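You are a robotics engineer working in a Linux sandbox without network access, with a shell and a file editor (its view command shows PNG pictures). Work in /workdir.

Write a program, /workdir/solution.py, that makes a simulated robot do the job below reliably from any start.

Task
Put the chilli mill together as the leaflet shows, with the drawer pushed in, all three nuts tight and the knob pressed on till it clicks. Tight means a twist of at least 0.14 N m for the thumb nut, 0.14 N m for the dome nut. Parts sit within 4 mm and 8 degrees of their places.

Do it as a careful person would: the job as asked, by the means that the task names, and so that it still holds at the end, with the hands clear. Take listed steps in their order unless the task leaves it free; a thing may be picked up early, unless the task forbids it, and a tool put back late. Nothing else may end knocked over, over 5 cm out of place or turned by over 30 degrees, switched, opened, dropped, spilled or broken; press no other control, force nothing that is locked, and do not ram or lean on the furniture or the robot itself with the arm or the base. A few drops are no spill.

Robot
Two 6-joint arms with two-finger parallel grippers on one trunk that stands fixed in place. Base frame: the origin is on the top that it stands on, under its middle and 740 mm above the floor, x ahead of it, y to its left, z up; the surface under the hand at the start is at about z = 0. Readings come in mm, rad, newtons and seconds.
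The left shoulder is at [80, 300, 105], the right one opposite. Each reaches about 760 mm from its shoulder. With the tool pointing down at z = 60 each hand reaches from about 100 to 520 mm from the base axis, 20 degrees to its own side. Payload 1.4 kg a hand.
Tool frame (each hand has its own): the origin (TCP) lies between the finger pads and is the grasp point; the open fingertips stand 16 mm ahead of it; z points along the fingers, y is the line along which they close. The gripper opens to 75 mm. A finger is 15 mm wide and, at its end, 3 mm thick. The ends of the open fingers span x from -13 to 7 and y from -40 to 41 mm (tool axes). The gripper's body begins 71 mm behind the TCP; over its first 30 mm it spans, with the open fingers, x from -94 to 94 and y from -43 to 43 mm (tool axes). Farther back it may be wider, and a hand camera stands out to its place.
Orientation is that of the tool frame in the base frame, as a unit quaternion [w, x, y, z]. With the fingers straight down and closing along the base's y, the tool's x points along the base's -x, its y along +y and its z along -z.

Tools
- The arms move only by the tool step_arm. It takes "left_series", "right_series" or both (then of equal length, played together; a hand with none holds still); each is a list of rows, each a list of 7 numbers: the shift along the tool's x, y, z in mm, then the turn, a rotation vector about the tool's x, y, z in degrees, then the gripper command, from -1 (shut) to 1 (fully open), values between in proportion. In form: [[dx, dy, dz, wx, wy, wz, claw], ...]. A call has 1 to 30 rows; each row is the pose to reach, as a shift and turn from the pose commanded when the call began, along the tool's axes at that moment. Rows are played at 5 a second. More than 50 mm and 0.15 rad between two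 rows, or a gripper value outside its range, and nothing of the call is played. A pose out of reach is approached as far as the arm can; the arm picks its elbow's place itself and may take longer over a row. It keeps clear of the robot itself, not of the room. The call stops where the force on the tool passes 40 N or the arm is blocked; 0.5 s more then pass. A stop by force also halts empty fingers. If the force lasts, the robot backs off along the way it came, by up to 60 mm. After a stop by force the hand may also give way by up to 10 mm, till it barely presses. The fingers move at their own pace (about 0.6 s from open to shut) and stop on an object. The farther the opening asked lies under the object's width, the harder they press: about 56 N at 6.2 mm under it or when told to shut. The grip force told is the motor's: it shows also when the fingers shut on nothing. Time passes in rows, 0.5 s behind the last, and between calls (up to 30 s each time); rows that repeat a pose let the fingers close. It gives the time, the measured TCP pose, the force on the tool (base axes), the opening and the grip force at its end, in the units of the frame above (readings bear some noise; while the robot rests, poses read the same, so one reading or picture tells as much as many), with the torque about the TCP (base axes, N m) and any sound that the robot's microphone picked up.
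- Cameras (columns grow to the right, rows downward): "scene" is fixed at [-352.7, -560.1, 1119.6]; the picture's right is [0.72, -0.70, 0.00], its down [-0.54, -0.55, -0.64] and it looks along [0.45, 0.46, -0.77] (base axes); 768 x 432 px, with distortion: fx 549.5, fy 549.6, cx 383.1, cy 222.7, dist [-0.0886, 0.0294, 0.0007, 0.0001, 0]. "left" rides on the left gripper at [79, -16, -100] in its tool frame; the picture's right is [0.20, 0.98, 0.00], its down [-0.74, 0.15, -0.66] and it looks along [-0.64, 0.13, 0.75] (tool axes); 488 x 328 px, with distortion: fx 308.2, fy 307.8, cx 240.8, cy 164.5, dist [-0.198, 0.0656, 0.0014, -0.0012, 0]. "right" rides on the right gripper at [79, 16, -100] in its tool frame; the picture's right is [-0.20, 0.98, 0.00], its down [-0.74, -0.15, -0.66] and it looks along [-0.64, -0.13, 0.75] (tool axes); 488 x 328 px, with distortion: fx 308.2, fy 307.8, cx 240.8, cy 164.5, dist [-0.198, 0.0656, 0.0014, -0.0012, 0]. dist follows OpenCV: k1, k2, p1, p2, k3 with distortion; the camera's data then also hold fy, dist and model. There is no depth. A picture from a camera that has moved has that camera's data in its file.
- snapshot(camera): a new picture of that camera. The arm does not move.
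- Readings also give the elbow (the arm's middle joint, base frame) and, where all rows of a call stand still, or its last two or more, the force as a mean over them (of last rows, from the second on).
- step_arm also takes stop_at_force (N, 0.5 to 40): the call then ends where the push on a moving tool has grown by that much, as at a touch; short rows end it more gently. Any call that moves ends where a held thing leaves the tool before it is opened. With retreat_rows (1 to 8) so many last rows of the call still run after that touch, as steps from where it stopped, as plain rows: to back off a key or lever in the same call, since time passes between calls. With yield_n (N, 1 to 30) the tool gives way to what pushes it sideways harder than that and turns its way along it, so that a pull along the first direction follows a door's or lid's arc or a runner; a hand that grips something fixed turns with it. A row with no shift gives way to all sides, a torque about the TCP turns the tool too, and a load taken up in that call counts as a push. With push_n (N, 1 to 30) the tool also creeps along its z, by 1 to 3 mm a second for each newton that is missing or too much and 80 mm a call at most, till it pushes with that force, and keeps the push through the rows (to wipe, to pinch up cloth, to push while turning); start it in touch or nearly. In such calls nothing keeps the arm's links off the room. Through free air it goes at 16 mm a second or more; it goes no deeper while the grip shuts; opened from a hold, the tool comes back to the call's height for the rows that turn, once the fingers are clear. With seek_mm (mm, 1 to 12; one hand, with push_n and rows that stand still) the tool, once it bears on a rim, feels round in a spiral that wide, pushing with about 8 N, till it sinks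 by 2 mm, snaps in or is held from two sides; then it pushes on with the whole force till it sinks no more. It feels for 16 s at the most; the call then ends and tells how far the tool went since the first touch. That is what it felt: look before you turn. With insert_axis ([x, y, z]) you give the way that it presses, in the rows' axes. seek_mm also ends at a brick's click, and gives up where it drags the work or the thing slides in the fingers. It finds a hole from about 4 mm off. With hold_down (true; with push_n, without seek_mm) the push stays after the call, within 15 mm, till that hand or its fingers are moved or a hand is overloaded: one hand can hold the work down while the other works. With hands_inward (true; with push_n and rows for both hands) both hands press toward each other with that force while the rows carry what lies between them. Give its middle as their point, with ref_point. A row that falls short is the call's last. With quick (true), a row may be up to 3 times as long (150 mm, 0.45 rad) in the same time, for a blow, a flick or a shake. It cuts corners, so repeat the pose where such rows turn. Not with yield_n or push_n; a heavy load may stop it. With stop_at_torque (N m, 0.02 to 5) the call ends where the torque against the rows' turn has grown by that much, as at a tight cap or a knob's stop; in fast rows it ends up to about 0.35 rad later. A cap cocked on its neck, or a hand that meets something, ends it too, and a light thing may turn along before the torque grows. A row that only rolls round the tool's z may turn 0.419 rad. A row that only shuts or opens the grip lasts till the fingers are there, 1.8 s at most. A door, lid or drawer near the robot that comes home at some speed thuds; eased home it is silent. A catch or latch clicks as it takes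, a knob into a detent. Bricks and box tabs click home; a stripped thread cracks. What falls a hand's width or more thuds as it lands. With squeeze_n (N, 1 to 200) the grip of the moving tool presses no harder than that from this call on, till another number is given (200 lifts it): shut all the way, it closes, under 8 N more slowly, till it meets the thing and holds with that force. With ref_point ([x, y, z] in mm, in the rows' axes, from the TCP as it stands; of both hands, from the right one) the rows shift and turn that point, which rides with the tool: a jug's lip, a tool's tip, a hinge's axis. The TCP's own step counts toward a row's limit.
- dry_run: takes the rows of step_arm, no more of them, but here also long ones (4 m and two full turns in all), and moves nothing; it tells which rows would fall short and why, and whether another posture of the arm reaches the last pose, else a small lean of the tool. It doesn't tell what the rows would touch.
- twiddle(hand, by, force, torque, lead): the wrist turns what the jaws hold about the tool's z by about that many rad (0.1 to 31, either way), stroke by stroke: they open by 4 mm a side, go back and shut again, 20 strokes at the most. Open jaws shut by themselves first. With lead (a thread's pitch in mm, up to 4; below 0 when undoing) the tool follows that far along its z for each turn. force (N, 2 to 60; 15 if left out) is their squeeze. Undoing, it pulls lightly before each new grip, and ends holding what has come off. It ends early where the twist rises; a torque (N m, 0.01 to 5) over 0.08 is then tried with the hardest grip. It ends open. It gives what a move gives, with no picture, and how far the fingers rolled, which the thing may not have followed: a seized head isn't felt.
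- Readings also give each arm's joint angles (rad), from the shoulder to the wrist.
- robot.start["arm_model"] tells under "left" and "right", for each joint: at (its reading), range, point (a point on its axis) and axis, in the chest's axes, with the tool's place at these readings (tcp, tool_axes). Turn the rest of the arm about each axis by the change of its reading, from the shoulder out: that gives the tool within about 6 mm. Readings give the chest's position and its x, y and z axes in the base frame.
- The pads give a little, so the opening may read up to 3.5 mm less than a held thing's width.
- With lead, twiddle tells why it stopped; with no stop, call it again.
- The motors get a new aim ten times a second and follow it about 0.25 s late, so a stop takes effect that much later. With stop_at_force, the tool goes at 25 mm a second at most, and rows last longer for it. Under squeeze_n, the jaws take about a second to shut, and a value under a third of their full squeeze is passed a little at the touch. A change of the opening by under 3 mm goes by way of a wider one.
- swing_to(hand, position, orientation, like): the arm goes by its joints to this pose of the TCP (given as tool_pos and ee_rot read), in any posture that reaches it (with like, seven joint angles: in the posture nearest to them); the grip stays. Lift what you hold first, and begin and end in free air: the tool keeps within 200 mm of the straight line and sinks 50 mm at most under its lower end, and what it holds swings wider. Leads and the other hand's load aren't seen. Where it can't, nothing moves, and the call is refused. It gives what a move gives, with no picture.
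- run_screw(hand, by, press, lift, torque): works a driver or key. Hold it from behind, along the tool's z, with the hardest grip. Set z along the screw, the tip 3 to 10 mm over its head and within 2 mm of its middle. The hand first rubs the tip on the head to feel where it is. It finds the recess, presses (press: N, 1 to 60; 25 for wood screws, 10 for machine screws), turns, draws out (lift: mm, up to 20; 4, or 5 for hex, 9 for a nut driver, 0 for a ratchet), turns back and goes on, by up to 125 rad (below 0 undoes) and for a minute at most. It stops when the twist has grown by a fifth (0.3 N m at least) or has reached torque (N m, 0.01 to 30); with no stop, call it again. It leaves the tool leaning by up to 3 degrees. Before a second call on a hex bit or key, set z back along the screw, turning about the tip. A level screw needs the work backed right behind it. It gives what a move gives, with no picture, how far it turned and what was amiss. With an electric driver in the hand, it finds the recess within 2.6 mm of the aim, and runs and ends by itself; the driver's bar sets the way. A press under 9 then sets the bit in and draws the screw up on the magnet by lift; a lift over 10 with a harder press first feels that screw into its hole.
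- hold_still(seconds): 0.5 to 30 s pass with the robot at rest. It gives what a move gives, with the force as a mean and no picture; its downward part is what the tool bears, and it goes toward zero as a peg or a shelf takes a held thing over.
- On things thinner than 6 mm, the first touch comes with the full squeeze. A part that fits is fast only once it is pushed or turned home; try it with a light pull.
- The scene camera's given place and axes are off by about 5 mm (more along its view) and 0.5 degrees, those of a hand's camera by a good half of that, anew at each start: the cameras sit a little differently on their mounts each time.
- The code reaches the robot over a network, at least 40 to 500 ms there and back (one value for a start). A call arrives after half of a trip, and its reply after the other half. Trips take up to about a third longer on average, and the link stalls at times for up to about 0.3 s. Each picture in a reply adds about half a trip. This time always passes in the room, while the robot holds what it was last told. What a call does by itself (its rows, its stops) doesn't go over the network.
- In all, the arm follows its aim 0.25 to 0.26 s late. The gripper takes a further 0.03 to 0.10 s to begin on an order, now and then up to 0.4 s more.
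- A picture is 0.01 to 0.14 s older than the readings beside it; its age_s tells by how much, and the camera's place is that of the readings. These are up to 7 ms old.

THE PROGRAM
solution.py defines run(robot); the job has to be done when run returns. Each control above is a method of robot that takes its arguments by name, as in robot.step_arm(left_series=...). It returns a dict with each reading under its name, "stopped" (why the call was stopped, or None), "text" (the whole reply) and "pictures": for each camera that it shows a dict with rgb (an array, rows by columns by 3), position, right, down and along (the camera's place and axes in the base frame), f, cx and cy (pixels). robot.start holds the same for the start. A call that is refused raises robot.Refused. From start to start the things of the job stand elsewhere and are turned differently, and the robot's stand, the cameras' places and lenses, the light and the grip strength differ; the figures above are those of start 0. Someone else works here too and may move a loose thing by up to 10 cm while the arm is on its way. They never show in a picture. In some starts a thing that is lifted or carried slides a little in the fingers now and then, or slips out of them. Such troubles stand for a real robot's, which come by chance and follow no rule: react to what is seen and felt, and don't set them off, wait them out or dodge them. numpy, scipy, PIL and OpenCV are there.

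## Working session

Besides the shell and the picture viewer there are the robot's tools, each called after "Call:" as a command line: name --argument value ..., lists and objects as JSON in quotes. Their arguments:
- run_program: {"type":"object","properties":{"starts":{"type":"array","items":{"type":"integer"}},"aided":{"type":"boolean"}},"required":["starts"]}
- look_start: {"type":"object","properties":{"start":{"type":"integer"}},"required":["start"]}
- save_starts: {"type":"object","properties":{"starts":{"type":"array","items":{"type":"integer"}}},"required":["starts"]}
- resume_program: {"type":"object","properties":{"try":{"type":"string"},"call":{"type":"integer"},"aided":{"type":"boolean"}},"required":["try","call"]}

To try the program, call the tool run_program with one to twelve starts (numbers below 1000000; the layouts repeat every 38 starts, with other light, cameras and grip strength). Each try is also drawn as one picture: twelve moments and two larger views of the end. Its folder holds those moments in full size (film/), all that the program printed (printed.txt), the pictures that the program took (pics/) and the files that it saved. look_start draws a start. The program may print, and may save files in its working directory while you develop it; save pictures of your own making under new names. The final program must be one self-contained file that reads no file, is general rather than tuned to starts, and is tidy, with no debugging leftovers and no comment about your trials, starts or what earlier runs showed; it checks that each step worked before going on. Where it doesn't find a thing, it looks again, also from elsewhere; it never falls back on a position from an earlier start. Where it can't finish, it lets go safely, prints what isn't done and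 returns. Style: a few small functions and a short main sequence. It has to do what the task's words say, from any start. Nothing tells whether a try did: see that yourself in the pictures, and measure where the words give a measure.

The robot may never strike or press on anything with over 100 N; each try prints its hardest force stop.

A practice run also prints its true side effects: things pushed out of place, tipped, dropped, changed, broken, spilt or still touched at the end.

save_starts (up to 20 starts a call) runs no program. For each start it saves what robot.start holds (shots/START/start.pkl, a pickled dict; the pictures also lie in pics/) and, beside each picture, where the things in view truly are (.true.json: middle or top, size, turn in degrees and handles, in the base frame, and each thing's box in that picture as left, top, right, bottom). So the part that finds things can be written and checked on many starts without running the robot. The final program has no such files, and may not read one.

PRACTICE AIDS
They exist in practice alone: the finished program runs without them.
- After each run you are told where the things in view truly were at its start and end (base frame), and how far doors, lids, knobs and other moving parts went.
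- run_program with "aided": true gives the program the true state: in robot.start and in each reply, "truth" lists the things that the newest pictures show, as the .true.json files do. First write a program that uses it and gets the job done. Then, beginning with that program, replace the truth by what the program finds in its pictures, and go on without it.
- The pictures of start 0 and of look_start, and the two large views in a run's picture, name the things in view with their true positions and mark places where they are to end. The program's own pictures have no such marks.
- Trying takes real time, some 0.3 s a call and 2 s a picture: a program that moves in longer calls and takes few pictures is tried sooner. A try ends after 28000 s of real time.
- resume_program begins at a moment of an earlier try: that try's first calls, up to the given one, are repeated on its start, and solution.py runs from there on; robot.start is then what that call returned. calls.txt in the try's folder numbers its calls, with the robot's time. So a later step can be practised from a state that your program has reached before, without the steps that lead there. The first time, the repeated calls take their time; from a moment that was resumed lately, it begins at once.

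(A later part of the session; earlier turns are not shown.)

```bash
cd /workdir/dev; cat src/10_geometry.py src/20_shapes.py
```

```text
"""Puts the chilli mill together as its leaflet shows.

Lengths are in mm and poses are 4 x 4 matrices. A twist is a shift followed by a rotation vector
in degrees, like a row of step_arm. Things are located by fitting their edges to the pictures.
"""
import re
from contextlib import suppress
from dataclasses import dataclass, field
from functools import cache, cached_property
from itertools import product

import cv2
import numpy as np
from numpy.linalg import inv, norm
from scipy.ndimage import maximum_filter, minimum_filter
from scipy.spatial.transform import Rotation


class Trouble(Exception):
    """A step did not work."""


# ---------------------------------------------------------------- geometry

def unit(v):
    return v / np.maximum(norm(v, axis=-1, keepdims=True), 1e-9)


def frame(axes, origin):
    pose = np.zeros(np.shape(axes)[:-2] + (4, 4))
    pose[..., :3, :3], pose[..., :3, 3], pose[..., 3, 3] = axes, origin, 1
    return pose


def twist(x):
    x = np.asarray(x, float)
    axes = Rotation.from_rotvec(x.reshape(-1, 6)[:, 3:], degrees=True).as_matrix()
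    return frame(axes.reshape(x.shape[:-1] + (3, 3)), x[..., :3])


def untwist(pose):
    turn = Rotation.from_matrix(pose[..., :3, :3].reshape(-1, 3, 3)).as_rotvec(degrees=True)
    return np.concatenate([pose[..., :3, 3], turn.reshape(pose.shape[:-2] + (3,))], -1)


def move(x=0, y=0, z=0, roll=0, pitch=0, yaw=0):
    """The pose of a twist; arrays give an array of poses."""
    return twist(np.stack(np.broadcast_arrays(x, y, z, roll, pitch, yaw), -1))


def apply(pose, points):
    return points @ np.swapaxes(pose[..., :3, :3], -1, -2) + pose[..., None, :3, 3]


def spread(*sigmas):
    return np.diag(np.square(sigmas, dtype=float))


def lean(pose):
    """Degrees between a pose's z and the vertical."""
    return np.degrees(np.arccos(np.clip(pose[..., 2, 2], -1, 1)))


def heading(pose):
    return np.degrees(np.arctan2(pose[..., 1, 0] - pose[..., 0, 1], pose[..., 0, 0] + pose[..., 1, 1]))


def wrap(angle, period=360):
    return (angle + period / 2) % period - period / 2


# ---------------------------------------------------------------- shapes

def lathe(*profile, at=(0, 0, 0), sides=32):
    """A solid of revolution from (radius, height) pairs; six sides give a hexagon by its flats."""
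    angle = np.arange(sides) * 2 * np.pi / sides
    grow = 1 / np.cos(np.pi / sides) ** (1 if sides == 6 else 0.6)
    ring = grow * np.c_[np.cos(angle), np.sin(angle), 0 * angle]
    return np.array([r * ring + (0, 0, z) for r, z in profile]) + at


def tube(inner, outer, z0, z1, **options):
    return lathe((inner, z0), (outer, z0), (outer, z1), (inner, z1), (inner, z0), **options)


def loft(*rectangles):
    """A solid through rectangles given as (x0, x1, y0, y1, z)."""
    return np.array([[(x0, y0, z), (x1, y0, z), (x1, y1, z), (x0, y1, z)]
                     for x0, x1, y0, y1, z in rectangles], float)


def box(x0, x1, y0, y1, z0, z1):
    middle = ((x0 + x1) / 2,) * 2 + ((y0 + y1) / 2,) * 2
    return loft((*middle, z0), (x0, x1, y0, y1, z0), (x0, x1, y0, y1, z1), (*middle, z1))


def mouth(radius, z, **options):
    """The rim of a hole in a flat top."""
    return lathe((radius + 1, z + 0.02), (radius, z + 0.02), (radius, z - 0.5), **options)


def along_x(solid):
    return solid[..., [2, 0, 1]]


def hidden(points, faces):
    """Which points lie behind one of the faces, seen from the origin."""
    normal = np.cross(faces[:, 2] - faces[:, 0], faces[:, 3] - faces[:, 1])
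    depth = (normal * faces[:, 0]).sum(1)
    front = depth < -1e-6
    faces, normal, depth = faces[front], normal[front], depth[front]
    ray = unit(points)
    behind = (points - 0.7 * ray) @ normal.T < depth
    for k in range(4):
        behind &= ray @ np.cross(faces[:, k], faces[:, k - 1]).T >= -1e-9
    return behind.any(1)


class Shape:
    """Solids as faces that hide, edge pieces that show and rounded blocks to keep clear of."""

    def __init__(self, *solids, step=1.5):
        faces, edges = [], []
        for rings in solids:
            onward = np.roll(rings, -1, 1)
            quads = np.stack([rings[:-1], onward[:-1], onward[1:], rings[1:]], 2)
            normal = unit(np.cross(quads[:, :, 2] - quads[:, :, 0], quads[:, :, 3] - quads[:, :, 1]))
            faces.append(quads.reshape(-1, 4, 3))
            edges.append(np.stack([rings[:-1], rings[1:], normal, np.roll(normal, 1, 1)], 2).reshape(-1, 4, 3))
            n = len(normal) - (not np.allclose(rings[0], rings[-1]))
            edges.append(np.stack([rings[1:], onward[1:], normal, np.roll(normal, -1, 0)], 2)[:n].reshape(-1, 4, 3))
        self.faces = np.concatenate(faces)
        start, end, left, right = np.concatenate(edges).transpose(1, 0, 2)
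        bend = (left * right).sum(1)
        count = np.ceil(norm(end - start, axis=1) / step - 1e-3).astype(int) * (bend < 0.9999)
        edge = np.repeat(np.arange(len(count)), count)
        self.pieces = (end - start)[edge] / count[edge, None]
        rank = np.arange(len(edge)) - (np.cumsum(count) - count)[edge]
        self.points = start[edge] + (rank[:, None] + 0.5) * self.pieces
        self.normals, self.sharp = np.stack([left[edge], right[edge]]), bend[edge] < 0.8
        low, high = (np.array([end(s, axis=(0, 1)) for s in solids]) for end in (np.min, np.max))
        round_ = np.array([s.shape[1] > 4 and np.ptp(s[0, :, 2]) == np.ptp(s[1, :, 2]) == 0 for s in solids])
        self.blocks = (low + high) / 2, (high - low) / 2, round_ * (high - low)[:, 1] / 2
        self.middle = (low.min(0) + high.max(0)) / 2
        self.radius = norm(self.points - self.middle, axis=1).max()

    def outline(self, eye):
        """Indices of the edge pieces that show from eye."""
        facing = (self.normals * unit(eye - self.points)).sum(2)
        rim = (facing[0] > 0) != (facing[1] > 0)
        index = np.flatnonzero(rim | self.sharp & (facing > 0.05).all(0))
        return index[~hidden(self.points[index] - eye, self.faces - eye)]

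    def distance(self, points):
        """Signed distance of points from the blocks."""
        nearest = np.inf
        for middle, half, corner in zip(*self.blocks):
            x, y, z = (abs(points[..., k] - middle[k]) - half[k] for k in range(3))
            flat = corner_distance(x + corner, y + corner) - corner
            nearest = np.minimum(nearest, corner_distance(flat, z))
        return nearest


def corner_distance(a, b):
    return np.sqrt(np.maximum(a, 0) ** 2 + np.maximum(b, 0) ** 2) + np.minimum(np.maximum(a, b), 0)


def case_shape():
    plate = loft((-54, 54, -79, 79, 72.15), (-55.4, 55.4, -80.9, 80.9, 72.15), (-55.4, 55.4, -80.9, 80.9, 79.8),
                 (-18.9, 18.9, -18.9, 18.9, 79.8), (-18.9, 18.9, -18.9, 18.9, 72.15), (0, 0, 0, 0, 72.15))
    body = along_x(loft((-29.5, 29.5, 21.3, 60.6, 35), (-29.5, 29.5, 21.3, 60.6, -54.8),
                        (-79.5, 79.5, 21.29, 72.14, -54.8), (-79.5, 79.5, 21.29, 72.14, 54.8), (0, 0, 50, 50, 54.8)))
    plinth = loft(*[(d - 76.1, 65.2 - d, d - 91, 91 - d, z) for d, z in
                    [(9, 0), (3, 0), (0.9, 0.9), (0, 3), (0, 4.5), (0.9, 6.3), (3, 7), (20, 7)]])
    studs = [lathe((3.9, 79.81), (2.7, 79.81), (2.7, 96.7), (1.9, 98), (0, 98), at=(0, y, 0), sides=16) for y in (66, -66)]
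    return Shape(plate, body, box(-73.2, 54.8, -79.5, 79.5, 7, 21.3), plinth, *studs, mouth(14.8, 72.15), step=3)


def drawer_solids():
    tray = loft((0, 0, 0, 0, 0), (-25.2, 65, -27.9, 27.9, 0), (-25.2, 65, -27.9, 27.9, 35.4),
                (-25.19, 61.5, -24.3, 24.3, 35.4), (-25.19, 61.5, -24.3, 24.3, 3.8), (0, 0, 0, 0, 3.8))
    pull = along_x(lathe((0, -54), (7, -54), (8.9, -51.9), (8.9, -42.9), (4.8, -42.9), (4.8, -32.4), sides=20))
    return tray, box(-32.4, -25.2, -32.7, 32.7, 0, 41.4), pull + (0, 0, 22.9)


def finger_shape(side):
    return Shape(loft(*[(x0, x1, *sorted((side * y0, side * y1)), z) for x0, x1, y0, y1, z in [
        (0, 0, 9, 9, -62), (-71.9, 6.6, 3.7, 27.7, -62), (-28.7, 6.7, 0.57, 7.2, -13),
        (-5.2, 6.5, -0.3, 2.6, 13.6), (0, 0, 1, 1, 13.6)]]))


CASE = case_shape()
BOARD = Shape(loft(*[(-159.4, 159.4, -379.5, 379.5, z) for z in (1, 8.6)], (0, 0, 0, 0, 8.6)), step=8)
BOARD_TOP, CASE_TOP = 10, 79.8
BOARD_UNDER_CASE = move(19.5, 0, -BOARD_TOP)
FINGERS = {side: finger_shape(side) for side in (1, -1)}
PALM = Shape(box(-94, 12, -50, 50, -82, -58), step=50)
HAND = Shape(box(-94, 12, -65, 65, -105, -58), box(-72, 7, -50, 50, -58, -13), box(-29, 7, -42, 42, -13, 14),
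             box(-90, 0, -45, 45, -260, -105), box(0, 108, -40, 40, -135, -82), step=50)
LINK = Shape(box(-40, 300, -45, 45, -45, 45), step=50)
WRIST = Shape(box(35, 110, -35, 35, 0, 110), step=50)
ARM_FOOT = Shape(box(-38, 38, -102, 102, 0, 22), box(-45, 45, -45, 45, 0, 75), lathe((0, 0), (50, 0), (50, 140), (0, 140)), step=50)
MAST_FOOT = Shape(lathe((0, 0), (52, 0), (52, 35), (0, 35)), lathe((0, 35), (36, 35), (36, 120), (0, 120)), step=50)
MAST = Shape(lathe((0, 0), (34, 0), (34, 600), (0, 600)), step=50)
DRAWER_LANE = Shape(box(-200, -50, -48, 48, 12, 60), step=50)
UNSEEN = Shape(box(-160, 160, -380, 380, 0, 140), step=50)
CLUTTER = Shape(lathe((0, 0), (22, 0), (22, 34), (0, 34), sides=8), step=50)
LEAFLET_ROOM = Shape(box(0, 120, -310, 310, 0, 290), step=50)


STEEL, IRON, BRASS, RED = (0.02, -0.02, -0.45), (0, 0.05, -1.35), (0.23, -0.98, -0.45), (0.98, -0.04, -1.45)
OAK, WALNUT = (0.27, -0.39, -0.85), (0.3, -0.24, -0.88)


@dataclass(frozen=True, eq=False)
class Kind:
    """A kind of part. Its frame is upright as fitted, with z through the place where it is gripped."""
    name: str
    shape: Shape
    tint: tuple             # as View.tints gives it
    symmetry: int           # yaws that look alike
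    width: float            # between the fingers
    heights: tuple          # of the finger pads
    tipping: float          # the lean from which it still falls back upright
    grip_step: int = 10     # degrees between the directions it can be gripped from


DRAWER = Kind('drawer', Shape(*drawer_solids(), step=2.5), OAK, 1, 56, (22, 28), 50, 180)
PULL = Kind('drawer pull', Shape(*(s + (66, 0, 0) for s in drawer_solids())), BRASS, 1, 0, (21,), 0)
SPINDLE = Kind('spindle', Shape(
    lathe((0, 0), (13.7, 0), (13.7, 6.8), (6.2, 22.4), (0, 22.4)), lathe((5.9, 22.4), (5.9, 99.1), (5.3, 99.6), (0, 99.6)),
    lathe((3.9, 99.6), (3.9, 109.4), (0, 109.4), sides=6),
    lathe((2.9, 109.4), (2.9, 120.4), (2, 121.9), (0, 121.9), sides=16)), STEEL, 6, 12, (54, 64), 10)
RING = Kind('burr ring', Shape(box(-17.8, 17.8, -17.8, 17.8, 0, 17.3), mouth(14.7, 17.3)), STEEL, 4, 36, (14, 16), 55, 90)
HOPPER = Kind('hopper', Shape(
    lathe((0, 0), (29.3, 0), (29.3, 58.1), (26.8, 58.1), (25.6, 25), (0, 25)), box(-8.8, 8.8, -61, 61, 0, 4.69),
    *[tube(3.4, 11, 0, 4.7, at=(0, y, 0), sides=20) for y in (66, -66)], step=2), RED, 2, 58.5, (42, 48), 40)
NUT = Kind('thumb nut', Shape(lathe((3.2, 0), (8.2, 0), (8.2, 5.1)), tube(3.2, 12.35, 5.1, 15)), BRASS, 36, 24.7, (10, 12), 38)
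LID = Kind('lid', Shape(tube(6.5, 25, 0, 5.5), tube(6.5, 29.6, 5.5, 8.1), tube(6.5, 11.85, 8.1, 20.9)), IRON, 36, 23.7, (17, 19), 70)
SPACER = Kind('spacer ring', Shape(tube(7.3, 16.8, 0, 11)), BRASS, 36, 33.6, (7.5, 9), 65)
CRANK = Kind('crank', Shape(
    lathe((0, 0), (10.8, 0), (10.8, 11.7), (0, 11.7)), mouth(4.25, 11.7, sides=6), box(-6.75, 6.75, -85.7, -5, 0.3, 5.4),
    lathe((4.9, 5.41), (3.9, 5.41), (3.9, 25.1), (2.9, 25.9), (0, 25.9), at=(0, -78.1, 0), sides=16)), STEEL, 1, 21.6, (8, 9.5), 45)
DOME = Kind('dome nut', Shape(lathe((0, 0), (12.4, 0), (12.4, 13.3), (9.9, 17.1), (4.95, 20), (0, 20.2))), STEEL, 36, 24.8, (8, 10), 50)
KNOB = Kind('knob', Shape(lathe((0, 0), (9.8, 0), (11.5, 11.4), (14.1, 21.5), (13.9, 28.7), (10.5, 34.1), (0, 35.1))),
            WALNUT, 36, 28, (23, 26), 20)
CRANK_PIN = Kind('crank pin', Shape(lathe((0, 5), (3.9, 5), (3.9, 26), (0, 26))), STEEL, 36, 7.8, (17, 19), 0)
PARTS = (DRAWER, SPINDLE, RING, HOPPER, NUT, NUT, LID, SPACER, CRANK, DOME, KNOB)


@dataclass(eq=False)
class Thing:
    shape: Shape
    pose: np.ndarray
    kind: Kind = None
    failed: list = field(default_factory=list)      # (carry, penalty, degrees it extends to) that did not work

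    @property
    def middle(self):
        return apply(self.pose, self.shape.middle)[0]

    def distance(self, points):
        return self.shape.distance((points - self.pose[:3, 3]) @ self.pose[:3, :3])
```

```bash
cd /workdir/dev; cat src/30_vision.py
```

```text
# ---------------------------------------------------------------- seeing

class View:
    """A picture and the pose of its camera."""

    def __init__(self, picture):
        self.rgb = np.asarray(picture['rgb'], np.float32)
        self.smooth = cv2.GaussianBlur(self.rgb, (0, 0), 0.6)
        self.size = np.array(self.rgb.shape[1::-1])
        self.focus = np.array([picture['f'], picture.get('fy', picture['f'])])
        self.centre = np.array([picture['cx'], picture['cy']])
        self.distortion = np.array(picture.get('dist', np.zeros(5)), float)
        axes = np.c_[picture['right'], picture['down'], picture['along']]
        self.pose = frame(Rotation.from_matrix(axes).as_matrix(), picture['position'])
        self.cover, self.near = [], []      # the camera's own hand, and the rest of the robot
        self.white = None

    def project(self, points):
        """Pixels of points in the camera's frame."""
        x, y = (points[..., k] / np.maximum(points[..., 2], 1) for k in (0, 1))
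        r = np.minimum(x * x + y * y, 2)
        k1, k2, p1, p2, k3 = self.distortion
        gain = 1 + r * (k1 + r * (k2 + r * k3))
        return self.centre + self.focus * np.stack([x * gain + 2 * p1 * x * y + p2 * (r + 2 * x * x),
                                                    y * gain + 2 * p2 * x * y + p1 * (r + 2 * y * y)], -1)

    def pixels(self, points):
        return self.project(apply(inv(self.pose), points))

    def inside(self, pixels, margin=3):
        return ((pixels > margin) & (pixels < self.size - 1 - margin)).all(-1)

    def sample(self, image, pixels):
        return cv2.remap(image, np.float32(pixels), None, cv2.INTER_CUBIC, borderMode=cv2.BORDER_REPLICATE)

    @cached_property
    def gradients(self):
        image = 2 * np.sqrt(self.smooth + 15)
        gx, gy = cv2.Sobel(image, -1, 1, 0, scale=1 / 8), cv2.Sobel(image, -1, 0, 1, scale=1 / 8)
        return (gx * gx).sum(2), (gy * gy).sum(2), (gx * gy).sum(2)

    @cached_property
    def grain(self):
        """The direction of the edges as (cos, sin) of twice their normal's angle; zero where there is none."""
        xx, yy, xy = self.gradients
        floor = cv2.GaussianBlur(xx + yy, (0, 0), 2) * 0.3 + 0.25 + 4 * np.median(xx + yy)
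        return np.dstack([xx - yy, 2 * xy]) / (xx + yy + floor)[..., None]

    def tints(self, points):
        """Redness, blueness and brightness, against the white of the board, of the pixels that show points."""
        colours = self.sample(self.smooth, self.pixels(points)[None])[0]
        red, green, blue = np.log((colours.clip(0) + 8) / (self.white + 8)).T
        return np.c_[red - green, blue - green, green]

    def support(self, pixels, normals):
        """How well the picture has edges across these normals, from -1 to 1."""
        grain = self.sample(self.grain, pixels)
        return grain[..., 0] * (normals[:, 0] ** 2 - normals[:, 1] ** 2) + grain[..., 1] * 2 * normals.prod(1)

    def nearest_edges(self, pixels, normals, sigma):
        """Offset along each normal of the likeliest edge, and its strength from 0 to 1."""
        offset = np.arange(-np.ceil(2.5 * sigma) - 1.5, np.ceil(2.5 * sigma) + 1.6, 0.5)
        line = pixels[:, None] + offset[:, None] * normals[:, None]
        sideways = normals[:, None, ::-1] * (1, -1)
        colour = sum(self.sample(self.smooth, line + k * sideways) for k in (-1, 0, 1)) / 3
        grey = colour[:, 1:-1].mean(2).clip(0) + 5
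        slope = norm(colour[:, 2:] - colour[:, :-2], axis=2) * grey ** 0.6      # undoes the camera's gamma
        before, peak, after = slope[:, :-2], slope[:, 1:-1], slope[:, 2:]
        place = offset[2:-2] + np.clip((before - after) / np.minimum(before - 2 * peak + after, -1e-6), -1, 1) / 4
        strength = peak / (grey[:, 1:-1] + 5) ** 1.1 * (peak >= before) * (peak > after)
        best = np.arange(len(pixels)), np.argmax(np.minimum(strength, 3) * np.exp(-0.3 * (place / sigma) ** 2), 1)
        return place[best], np.minimum(strength[best] / 1.5, 1) ** 2

    def unhidden(self, points, things):
        """Which points are in the picture and not behind any of the things."""
        eye = self.pose[:3, 3]
        local = apply(inv(self.pose), points)
        seen = self.inside(self.project(local)) & (local[:, 2] > 20)
        rays = unit(points - eye)
        for thing in things:
            towards = thing.middle - eye
            near = seen & (norm(np.cross(rays, towards), axis=1) < thing.shape.radius)
            if near.any():
                seen[near] = ~hidden(points[near] - eye, apply(thing.pose, thing.shape.faces) - eye)
        return seen

    def edges(self, things, others=()):
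        """The edge pieces of things that show, as an array of (middle, extent)."""
        found = []
        for thing in things:
            index = thing.shape.outline((inv(thing.pose) @ self.pose)[:3, 3])
            points = apply(thing.pose, thing.shape.points[index])
            seen = self.unhidden(points, [t for t in (*things, *others, *self.cover, *self.near) if t is not thing])
            found.append(np.stack([points, thing.shape.pieces[index] @ thing.pose[:3, :3].T], 1)[seen])
        return np.concatenate(found)


@dataclass
class Fit:
    """How far edges had to move about their pivot to meet the picture."""
    twist: np.ndarray
    spread: np.ndarray
    support: float = 0      # mean over the edges
    length: float = 0       # of the edges, in pixels
    weakest: float = 0      # the support of the edges that run in the worst direction
    share: float = 1        # of the thing that shows

    @property
    def evidence(self):
        return (self.support - 0.3) * self.length ** 0.7


def fit_edges(view, edges, pivot, prior, guesses=2, start=None):
    """Move edges by a twist about pivot, with covariance prior, till they lie on those of the picture."""
    if len(edges) < 8:
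        return Fit(np.zeros(6), prior)
    camera = inv(view.pose) @ pivot
    ends = apply(inv(pivot), np.stack([edges[:, 0], edges[:, 0] + 0.1 * edges[:, 1]]))

    def place(x):
        pixels, ahead = view.project(apply(camera @ twist(x), ends))
        nudged = view.project(apply(camera @ twist(x + 0.01 * np.eye(6)), ends[0]))
        lengths = 10 * norm(ahead - pixels, axis=1)
        return pixels, unit(ahead - pixels)[:, ::-1] * (1, -1), lengths, (nudged - pixels).transpose(1, 2, 0) / 0.01

    def refine(x, sigma):
        for sigma in (*np.geomspace(sigma, 0.8, 3 + int(sigma)), 0.6, 0.6):
            pixels, normals, lengths, slopes = place(x)
            offset, strength = view.nearest_edges(pixels, normals, sigma)
            across = np.einsum('nk,nkj->nj', normals, slopes)
            weight = strength * np.minimum(lengths, 8) / 8 / (sigma ** 2 + offset ** 2) * view.inside(pixels)
            information = across.T * weight @ across + inv(prior)
            x = x + np.linalg.solve(information, across.T @ (weight * offset) - np.linalg.solve(prior, x))
        pixels, normals, lengths, _ = place(x)
        support = view.support(pixels[None], normals)[0] * lengths
        by_direction = np.linalg.solve(normals.T * lengths @ normals + np.eye(2), normals.T * support @ normals)
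        return Fit(x, inv(information), support.sum() / lengths.sum(), lengths.sum(), np.linalg.eigvals(by_direction).real.min())

    if start is not None:
        return refine(start, 1.5)
    pixels, normals, lengths, slopes = place(np.zeros(6))
    mean = np.average(slopes, 0, lengths)
    roam = mean @ prior @ mean.T + 0.25 * np.eye(2)
    gain = prior @ mean.T @ inv(roam)
    # What no shift in the picture accounts for; its chief mode is tried both ways if it is large.
    rest = np.linalg.cholesky(prior - gain @ mean @ prior)
    powers, modes = np.linalg.eigh(np.einsum('nki,nkj,n->ij', slopes @ rest, slopes @ rest, lengths / lengths.sum()))
    sigma, fits = np.clip(np.sqrt(powers.sum()), 1.2, 6), []
    for x in np.outer((0, 1.3, -1.3)[:3 if powers[-1] > 20 and guesses > 1 else 1], rest @ modes[:, -1]):
        fits += [refine(x + gain @ s, sigma) for s in best_shifts(view, *place(x)[:3], roam, sigma, guesses)]
    return max(fits, key=lambda f: f.support - 0.004 * f.twist @ np.linalg.solve(prior, f.twist))


def best_shifts(view, pixels, normals, lengths, roam, blur, count):
    """The shifts in the picture, of covariance roam, that bring the most edge pieces onto edges."""
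    reach = int(min(3 * np.sqrt(roam.diagonal().max()) + 1, 90))
    pixels = pixels.clip(0, view.size - 1)
    low = np.floor(pixels.min(0)).astype(int)
    column, row = (np.round(pixels).astype(int) - low).T
    pattern = np.zeros((row.max() + 1, column.max() + 1, 2), np.float32)
    np.add.at(pattern, (row, column),
              np.c_[normals[:, 0] ** 2 - normals[:, 1] ** 2, 2 * normals.prod(1)] * lengths[:, None] / lengths.sum())
    padded = cv2.copyMakeBorder(view.grain, *[reach] * 4, cv2.BORDER_CONSTANT)
    window = padded[low[1]:low[1] + len(pattern) + 2 * reach, low[0]:low[0] + pattern.shape[1] + 2 * reach]
    score = cv2.GaussianBlur(cv2.matchTemplate(window, pattern, cv2.TM_CCORR), (0, 0), blur / 2)
    shifts = np.dstack(np.meshgrid(*[np.arange(-reach, reach + 1)] * 2))
    score = np.float32(score * np.exp(-0.03 * np.einsum('abi,ij,abj->ab', shifts, inv(roam), shifts)))
    peaks = score >= cv2.dilate(score, np.ones((5, 5)))
    return shifts[peaks][np.argsort(-score[peaks])[:count]]


def fit_thing(view, thing, prior, others=(), pivot=None, guesses=2):
    """The pose near thing.pose that fits the picture best, and that fit."""
    pivot = move(*thing.middle) if pivot is None else pivot
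    others = [t for t in others if t is not thing]
    fit = fit_edges(view, view.edges([thing], others), pivot, prior, guesses)
    change = pivot @ twist(fit.twist) @ inv(pivot)
    edges = view.edges([Thing(thing.shape, change @ thing.pose)], others)
    edges = np.stack([apply(inv(change), edges[:, 0]), edges[:, 1] @ change[:3, :3]], 1)
    fit = fit_edges(view, edges, pivot, prior, start=fit.twist)
    return pivot @ twist(fit.twist) @ inv(pivot) @ thing.pose, fit
```

```bash
cd /workdir/dev; cat src/40_arm.py
```

```text
# ---------------------------------------------------------------- arms

PAD = 9                     # the middle of the finger pads lies this far ahead of the TCP
OPEN = 75
AXES = (2, 1, 1, 1, 0, 2)   # of the joints: swivel, shoulder, elbow, wrist pitch, wrist yaw, roll
STIFFNESS = np.array([80, 80, 80, 10, 10, 10])     # of the joints, N m per rad
# How far a joint sags, and how far friction keeps it behind its aim: in rad, without and per unit of leverage.
SAG = np.array([(0, -3.3, -22, -4.5, 0, 0), (0, 7.9, 22.4, 26.3, 0, 0)]) / 1000
DRAG = np.array([(5, 1.2, 5.6, 7.5, 17, 14), (0, 16.2, 12, 50, 0, 0)]) / 1000
# Errors of the readings: joint offsets, sag of the pitch joints, place of the base, and a rest that varies with posture.
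ERRORS = spread(*[0.025] * 6, *[0.015] * 3, 11, 11, 3, *[0.004] * 6)

# Rods that the robot keeps apart, as (frame, start, end, radius): foot, shoulder, upper arm, forearm, wrist, hand.
RODS = [(7, (16, 84, 38), (16, -84, 38), 26), (0, (6, 0, 91), (14, 0, 103), 55), (1, (27, 0, -11), (226, 0, 22), 38),
        (2, (-36, 0, -21), (250, 0, -22), 53), (3, (0, 0, -33), (74, 0, 74), 31), (6, (-44, 0, -168), (-44, 0, -166), 35),
        *((6, (1, 37 * side, 15), (x, 57 * side, -63), 3) for side in (1, -1) for x in (3, -98)),
        (6, (-41, 63, -65), (-41, -63, -65), 1)]
MAST_RODS = np.array([(-6, 0, 6), (10, 0, 69)]), np.array([(2, 0, 13), (-203, 0, 531)]), np.array([61, 20])


def rod_gap(some, others):
    """The least gap between two sets of rods, each given as (starts, extents, radii)."""
    u, v, w = some[1][..., None, :], others[1][..., None, :, :], some[0][..., None, :] - others[0][..., None, :, :]
    uu, uv, vv, uw, vw = (np.einsum('...k,...k', a, b) for a, b in ((u, u), (u, v), (v, v), (u, w), (v, w)))
    s = np.clip((uv * vw - uw * vv) / (uu * vv - uv ** 2 + 1e-6), 0, 1)
    t = np.clip((uv * s + vw) / vv, 0, 1)
    s = np.clip((uv * t - uw) / uu, 0, 1)
    return (norm(w + s[..., None] * u - t[..., None] * v, axis=-1) - some[2][:, None] - others[2]).min((-1, -2))


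def spin(axis, angle):
    """Poses turned about one coordinate axis by angles in radians."""
    pose = np.zeros(np.shape(angle) + (4, 4)) + np.eye(4)
    a, b = (axis + 1) % 3, (axis + 2) % 3
    pose[..., a, a] = pose[..., b, b] = np.cos(angle)
    pose[..., b, a], pose[..., a, b] = np.sin(angle), -np.sin(angle)
    return pose


def hand_balls(side, opening):
    """The hand as rows of (x, y, z, radius, room wanted) in the tool's frame."""
    balls = []
    for z, count in ((13.2, 4), (8, 4), (2, 4), (-5, 5), (-13, 5), (-24, 5), (-38, 5), (-54, 4)):
        radius = np.interp(z, (-62, -13, 13.6), (14, 3.6, 1.5))
        back = np.interp(z, (-62, -13, 13.6), (-74, -33, -7))
        balls += [(x, y * (opening / 2 + radius), z, radius, np.interp(z, (-30, 13), (12, 4)))
                  for x in np.linspace(back + radius, 7 - radius, count) for y in (1, -1)]
    balls += [(x, y, -86, 20, 14) for x in (-78, -44, -8) for y in (-30, 0, 30)]
    balls += [(-44, 0, z, 38, 15) for z in (-115, -160)]
    y = -16 if side == 'left' else 16
    return np.array(balls + [(85, y, -107, 26, 12), (55, y, -108, 9, 12), (30, y, -116, 9, 12), (5, y, -124, 9, 12)])


def hand_cover(tool, opening):
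    """The parts of the hand that show in its camera."""
    return [Thing(shape, tool @ move(y=side * opening / 2)) for side, shape in FINGERS.items()] + [Thing(PALM, tool)]


class Arm:
    """One arm: its kinematics, the errors of its readings as learnt from pictures, and its moves."""

    def __init__(self, robot, side):
        self.robot, self.side, self.twin = robot, side, None
        model, chest = robot.start['arm_model'][side], np.array(robot.start['chest position'])
        joints = [0, 1, 3, 4, 5, 6]
        points, axes = np.array(model['point'])[joints] + chest, np.array(model['axis'])[joints]
        tool = frame(Rotation.from_matrix(np.transpose(model['tool_axes'])).as_matrix(), model['tcp'] + chest)
        wrist = points[4] + axes[4] * ((points[5] - points[4]) @ axes[4])
        self.base = points[0] * (1, 1, 0)
        self.shoulder = norm((points[1] - self.base)[:2]), points[1, 2]
        self.lengths = norm(np.diff([*points[1:4], wrist], axis=0), axis=1)
        self.offset = (tool[:3, 3] - wrist) @ tool[:3, :3]
        self.links = [move(*self.base), move(self.shoulder[0], 0, self.shoulder[1]), move(self.lengths[0]),
                      move(self.lengths[1]), move(self.lengths[2], pitch=90), move()]
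        self.read = self.inverse(tool)
        ranges = np.array(model['range'])[joints]
        middle = (self.read + ranges.mean(1) - np.array(model['at'])[joints]) * (0, 1, 1, 1, 0, 0)
        self.limits = middle - np.ptp(ranges, axis=1) / 2, middle + np.ptp(ranges, axis=1) / 2
        self.limits[0][2] = 0.25                                # the elbow stays bent

        self.stated_mount = inv(tool) @ View(robot.start['pictures'][side]).pose
        self.mount, self.mount_spread = self.stated_mount, spread(2, 2, 3.5, 0.2, 0.2, 0.2)
        self.error, self.error_spread = np.zeros(18), ERRORS
        self.sighted_at, self.white = self.read, np.full(3, 160)
        self.aim, self.adrift = self.read, True                 # adrift: the commanded pose is not known exactly
        self.trim = np.zeros((2, 6))                            # corrects SAG and DRAG
        self.claw, self.opening = 1.0, robot.start[side + '_width']
        self.load, self.grip = None, None                       # the thing held, and its pose in the tool's frame
        self.parked = self.nearest(move(*self.base, yaw=55 * np.sign(self.base[1])) @ move(170, 0, 250, pitch=160))

    def chain(self, joints):
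        """The frames of the six joints and of the tool."""
        frames, pose = [], np.eye(4)
        for k, link in enumerate(self.links):
            pose = pose @ link @ spin(AXES[k], joints[..., k])
            frames.append(pose)
        return frames + [pose @ move(*self.offset)]

    def forward(self, joints):
        return self.chain(joints)[-1]

    def inverse(self, tool):
        """Joint angles for tool poses; the elbow is straight for a pose out of reach."""
        x, y, z = np.moveaxis(apply(tool, -self.offset[None])[..., 0, :] - self.base, -1, 0)
        swivel = np.arctan2(y, x)
        local = spin(2, -swivel) @ tool
        pitch = np.arctan2(-local[..., 2, 2], local[..., 0, 2])
        yaw = np.arcsin(np.clip(-local[..., 1, 2], -1, 1))
        roll = np.arctan2(local[..., 1, 0], local[..., 1, 1])
        upper, fore, hand = self.lengths
        out, down = np.hypot(x, y) - self.shoulder[0] - hand * np.cos(pitch), self.shoulder[1] - z - hand * np.sin(pitch)
        elbow = np.arccos(np.clip((out ** 2 + down ** 2 - upper ** 2 - fore ** 2) / (2 * upper * fore), -1, 1))
        shoulder = np.arctan2(down, out) - np.arctan2(fore * np.sin(elbow), upper + fore * np.cos(elbow))
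        return np.stack([swivel, shoulder, elbow, pitch - shoulder - elbow, yaw, roll], -1)

    def leverage(self, joints):
        """A measure of the weight that each joint bears."""
        reach = self.lengths * np.cos(np.cumsum(joints[..., 1:4], -1)) * (1, 1, 2)
        leverage = np.zeros(joints.shape)
        leverage[..., 1:4] = np.cumsum(reach[..., ::-1], -1)[..., ::-1] / 300
        return leverage

    def bias(self, read, error):
        """True joint angles less their readings."""
        return error[..., :6] + error[..., 12:] + error[..., [6, 6, 7, 8, 6, 6]] * self.leverage(read)

    def tool_at(self, read, error=None):
        """Where the tool truly is at these readings."""
        error = self.error if error is None else error
        tool = self.forward(read + self.bias(read, error))
        tool[..., :3, 3] += error[..., 9:12]
        return tool

    def joints_for(self, tool):
        """The readings at which the tool is truly at these poses."""
        true = self.inverse(move(*-self.error[9:12]) @ tool)
        return true - self.bias(true - self.bias(true, self.error), self.error)

    def nearest(self, tool, point=(0, 0, 0)):
        """Joints for tool poses; where the joint limits ask for it, the tool leans about a point of it."""
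        low, high = self.limits[0] + 0.05, self.limits[1] - 0.05
        joints, wanted = self.joints_for(tool), tool @ move(*point)

        def miss(joints):
            return untwist(inv(wanted) @ self.tool_at(joints) @ move(*point)) * (1, 1, 1, 0.3, 0.3, 0.3)

        for _ in range(12 * np.any((joints < low) | (joints > high))):
            joints = np.clip(joints, low, high)
            error = miss(joints)[..., None]
            slopes = (np.stack([miss(joints + step) for step in 1e-4 * np.eye(6)], -2) - error[..., None, :, 0]) / 1e-4
            slopes *= ~np.where((slopes @ error)[..., 0] > 0, joints <= low, joints >= high)[..., None]
            damping = 30 + 300 * norm(error[..., :3, :], axis=-2, keepdims=True)
            joints = joints - np.linalg.solve(slopes @ np.swapaxes(slopes, -1, -2) + damping * np.eye(6), slopes @ error)[..., 0]
        return np.clip(joints, low, high)

    def slack(self, joints):
        return np.minimum(joints - self.limits[0], self.limits[1] - joints)

    def rods(self, joints):
        frames = self.chain(joints) + [spin(2, 0 * joints[..., 0]) @ move(*self.base)]
        y = -np.sign(self.base[1])
        rods = [*RODS, (6, (87, 16 * y, -110), (82, 27 * y, -112), 12)]
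        ends = np.stack([apply(frames[k], np.array([start, end])) for k, start, end, _ in rods], -3)
        return ends[..., 0, :], ends[..., 1, :] - ends[..., 0, :], np.array([rod[3] for rod in rods])

    def self_gap(self, joints, others):
        """About the room that is left before the robot keeps the arm off itself, the mast or the other arm."""
        rods, other = self.rods(joints), self.twin.rods(others)
        trunk, hand, limb = ([rods[0][..., k, :], rods[1][..., k, :], rods[2][k]] for k in (slice(3), slice(5, None), slice(3, None)))
        return np.minimum(rod_gap(hand, trunk), rod_gap(limb, [np.concatenate(both) for both in zip(other, MAST_RODS)]))

    def allows(self, tool):
        """Ask the robot whether it lets the tool come down to a pose."""
        above, there = self.nearest(np.array([move(z=120) @ tool, tool]))
        path = np.r_[np.linspace(self.read, above, 5)[1:], np.linspace(above, there, 5)[1:]]
        rows = untwist(inv(self.forward(self.aim)) @ self.forward(path + self.lead(path, self.ways(path))))
        text = self.robot.dry_run(**{self.side + '_series': np.c_[rows, np.zeros(8)].tolist()})['text']
        return 'last pose' not in text or 'another posture' in text

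    @property
    def tool(self):
        return self.tool_at(self.read)

    def balls(self, joints, opening):
        """Middles, radii and room wanted of balls that cover the hand and the arm."""
        frames = self.chain(joints + self.bias(joints, self.error))
        hand = hand_balls(self.side, opening)
        middles = [apply(frames[6], hand[:, :3])]
        middles += [apply(frames[k], np.outer(np.linspace(0.4, 1, 4), (self.lengths[k - 1], 0, 0))) for k in (1, 2)]
        middles += [apply(frames[3], np.array([(74, 0, 40), (74, 0, 75)]))]
        return (np.concatenate(middles, -2) + self.error[9:12],
                np.r_[hand[:, 3], [45] * 8, 37, 37], np.r_[hand[:, 4], [20] * 10])

    def body(self):
        """The arm as things that the other one keeps clear of."""
        frames = self.chain(self.read + self.bias(self.read, self.error))
        return [Thing(shape, move(*self.error[9:12]) @ frames[k]) for shape, k in ((LINK, 1), (LINK, 2), (WRIST, 3), (HAND, 6))]

    def call(self, control, **arguments):
        """Use one of the robot's controls and take in its readings; a stop cancels the aims of both arms."""
        try:
            reply = getattr(self.robot, control)(**arguments)
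        except self.robot.Refused as refusal:
            self.adrift = True
            raise Trouble('a move is refused: %s' % refusal)
        axes = Rotation.from_quat(np.roll(reply[self.side + '_ee_rot'], -1)).as_matrix()
        self.read = self.inverse(frame(axes, reply[self.side + '_tool_pos']))
        self.opening = reply[self.side + '_width']
        if self.load:
            self.load.pose = self.tool @ self.grip
        for arm in (self, self.twin) if reply['stopped'] else ():
            arm.aim, arm.adrift = arm.read, True
        return reply

    def reset_aim(self):
        """Command the pose that the arm has."""
        joints, here = self.read, self.forward(self.read)
        with suppress(Trouble):
            self.call('swing_to', hand=self.side, position=here[:3, 3].tolist(),
                      orientation=np.roll(Rotation.from_matrix(here[:3, :3]).as_quat(), 1).tolist())
            self.aim, self.adrift = joints, False

    def play(self, rows, **options):
        """One call of step_arm with rows of six joints and the claw; give its reply and the rows that are left."""
        aims = np.r_[[self.aim], rows[:30, :6]]
        tools, played = self.forward(aims), len(aims) - 1
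        series = np.c_[untwist(inv(tools[0]) @ tools[1:]), rows[:30, 6]]
        reply = self.call('step_arm', **{self.side + '_series': series.tolist()}, **options)
        self.claw = rows[played - 1, 6]
        if reply['stopped']:
            return reply, rows[:0]
        self.aim = aims[played]
        barred = re.search(r'out of reach.*row (\d+):.*short by ([\d.]+)', reply['text'])
        if barred:
            played, short = int(barred[1]), float(barred[2])
            share = min(short / (norm((tools[played] - tools[played - 1])[:3, 3]) + 1e-6), 1)
            self.aim, self.adrift = aims[played] + share * (aims[played - 1] - aims[played]), True
            if short > 30:
                raise Trouble('a place is out of reach for the %s arm' % self.side)
        return reply, rows[played:]

    def command(self, aims, claws=None, **options):
        """Send joint aims in rows short enough for step_arm, going on past a few that the robot bars."""
        rows = np.c_[np.clip(aims, self.limits[0] + 0.003, self.limits[1] - 0.003),
                     np.broadcast_to(self.claw if claws is None else claws, len(aims))]
        for _ in range(8):
            if self.adrift:
                self.reset_aim()
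            legs = np.linspace(np.r_[[self.aim], rows[:-1, :6]], rows[:, :6], 9, axis=1)
            counts = [int(strides(self.forward(leg)).sum() * (0.39 if 'quick' in options else 1.15)) + 1 for leg in legs]
            reply, rows = self.play(np.concatenate([np.linspace([*leg[0], row[6]], row, count + 1)[1:]
                                                    for leg, row, count in zip(legs, rows, counts)]), **options)
            if not len(rows):
                return reply
        raise Trouble('a way is out of reach for the %s arm' % self.side)

    def lead(self, joints, way):
        """How far the aims must lie beyond joints that move a way, from -1 to 1."""
        leverage = self.leverage(joints)
        return way * (DRAG[0] + DRAG[1] * abs(leverage) + self.trim[1]) - SAG[0] - SAG[1] * leverage + self.trim[0]

    def ways(self, path):
        return np.clip(np.diff(path, axis=0, prepend=self.read[None]) / 0.0015, -1, 1)

    def ahead(self, path):
        """The aims that take the joints along a path in spite of friction, sag and the wrist's lag."""
        lag = np.diff(path, axis=0, append=path[-1:]) * (0, 0, 0, 0.45, 0.45, 0.45)
        return path + self.lead(path, self.ways(path)) + lag

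    def follow(self, path, rest=2, **options):
        aims = self.ahead(np.atleast_2d(path))
        return self.command([*aims, *[aims[-1]] * rest], **options)

    def line(self, goal, speed=100):
        """Joints for rows along a straight line to a tool pose, at about that many mm a second."""
        start = self.tool
        change = untwist(inv(start) @ goal)
        count = int(max(norm(change[:3]), 3 * norm(change[3:])) * 5 / speed) + 1
        return self.nearest(start @ twist(np.outer(np.arange(1, count + 1) / count, change)))

    def through(self, vias):
        """Joints by way of these ones, in steps of under half a row."""
        lengths = strides(self.forward(np.linspace(vias[:-1], vias[1:], 5))).sum(0)
        return np.concatenate([np.linspace(start, end, int(2.4 * length) + 2)[1:]
                               for start, end, length in zip(vias, vias[1:], lengths) if length > 0.05] or [vias[-1:]])

    def settle(self, path, within=1.0):
        """Follow a path through free air, then creep up on its end, learning the trim."""
        trim = self.trim
        for _ in range(6):
            way = self.ways(path)[-1]
            leaning = 'leant on' in self.follow(path, rest=1)['text']
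            path, miss = path[-1:], np.clip(path[-1] - self.read, -0.012, 0.012) * (abs(way) == 1)
            self.trim = np.clip(0.97 * self.trim + 0.35 * np.array([miss, miss * way]), -0.012, 0.012)
            off = norm((self.forward(path[0]) - self.forward(self.read))[:3, 3])
            if off < within or leaning:
                break
        if off > 5 or leaning:
            self.trim = trim
            raise Trouble('the %s arm does not get to its place' % self.side)

    def strain(self, joints, point, force):
        """How far the aims must lie beyond these joints to exert a force at a point."""
        frames = self.chain(joints)
        torques = [np.cross(point - f[:3, 3], force) @ f[:3, axis] for f, axis in zip(frames, AXES)]
        return np.array(torques) / 1000 / STIFFNESS

    def skid(self, point):
        """How a point of the hand gives way for each mm that it is pushed up."""
        yielded = self.tool_at(self.read + self.strain(self.read, point, (0, 0, 0.1)))
        shift = apply(yielded @ inv(self.tool), point)[0] - point
        return shift / shift[2]

    def set_opening(self, opening, **options):
        claw = np.clip(2 * opening / OPEN - 1, -1, 1)
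        if claw != self.claw or self.adrift or options:
            self.command([self.read + self.lead(self.read, 0)] * 2, claw, **options)

    def snapshot(self):
        view = View(self.robot.snapshot(camera=self.side)['pictures'][self.side])
        self.read = self.inverse(view.pose @ inv(self.stated_mount))
        self.anchor(view)
        return view

    def anchor(self, view):
        """Place the camera, the fingers and the load where the arm is now believed to be."""
        tool = self.tool
        view.pose = tool @ self.mount
        view.cover = hand_cover(tool, self.opening)
        if self.load:
            self.load.pose = tool @ self.grip

    def sight_fingers(self, view):
        """Learn from the fingers' edges how the camera sits on the hand."""
        edges = view.edges(view.cover[:2])
        edges = edges[apply(inv(self.tool), edges[:, 0])[:, 2] > -50]
        fit = fit_edges(view, edges, view.pose, self.mount_spread)
        if fit.support > 0.3:
            self.mount, self.mount_spread = self.mount @ inv(twist(fit.twist)), fit.spread + spread(*[0.1] * 3, *[0.02] * 3)
            self.anchor(view)
        return fit

    def sight(self, view, fixed, others):
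        """Learn the arm's errors from where fixed things show; doubt what was learnt before if they fit badly."""
        keep = np.exp(-norm(self.read - self.sighted_at) / 0.5)
        fade = np.r_[np.ones(12), [keep] * 6]
        self.error, self.error_spread = self.error * fade, fade[:, None] * self.error_spread * fade
        self.error_spread[12:, 12:] += spread(4, 4, 4, 4, 4, 8) * (1.25 - keep ** 2) / 1e6
        self.sighted_at = self.read
        self.anchor(view)
        error, tool, edges, best = self.error, self.tool, view.edges(fixed, others), Fit(np.zeros(6), None, 0.3)
        slopes = -untwist(inv(tool) @ self.tool_at(self.read, error + 1e-4 * np.eye(18))).T / 1e-4
        for known, handicap in ((self.error_spread, 0), (self.error_spread + ERRORS / 2, 0.1)):
            prior = slopes @ known @ slopes.T
            fit = fit_edges(view, edges, tool, prior)
            if fit.support - handicap > best.support and fit.length > 250 + 4000 * handicap:
                best, gain = fit, known @ slopes.T @ inv(prior)
                self.error, self.error_spread = error + gain @ fit.twist, known - gain @ (prior - fit.spread) @ gain.T
            if best.support > 0.47 or fit.length < 650:
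                break
        self.anchor(view)
        return best


def strides(tools):
    """The steps between tool poses as shares of the longest row that step_arm takes."""
    steps = untwist(inv(tools[:-1]) @ tools[1:])
    return np.maximum(norm(steps[..., :3], axis=-1) / 50, norm(steps[..., 3:], axis=-1) / 8.5)
```

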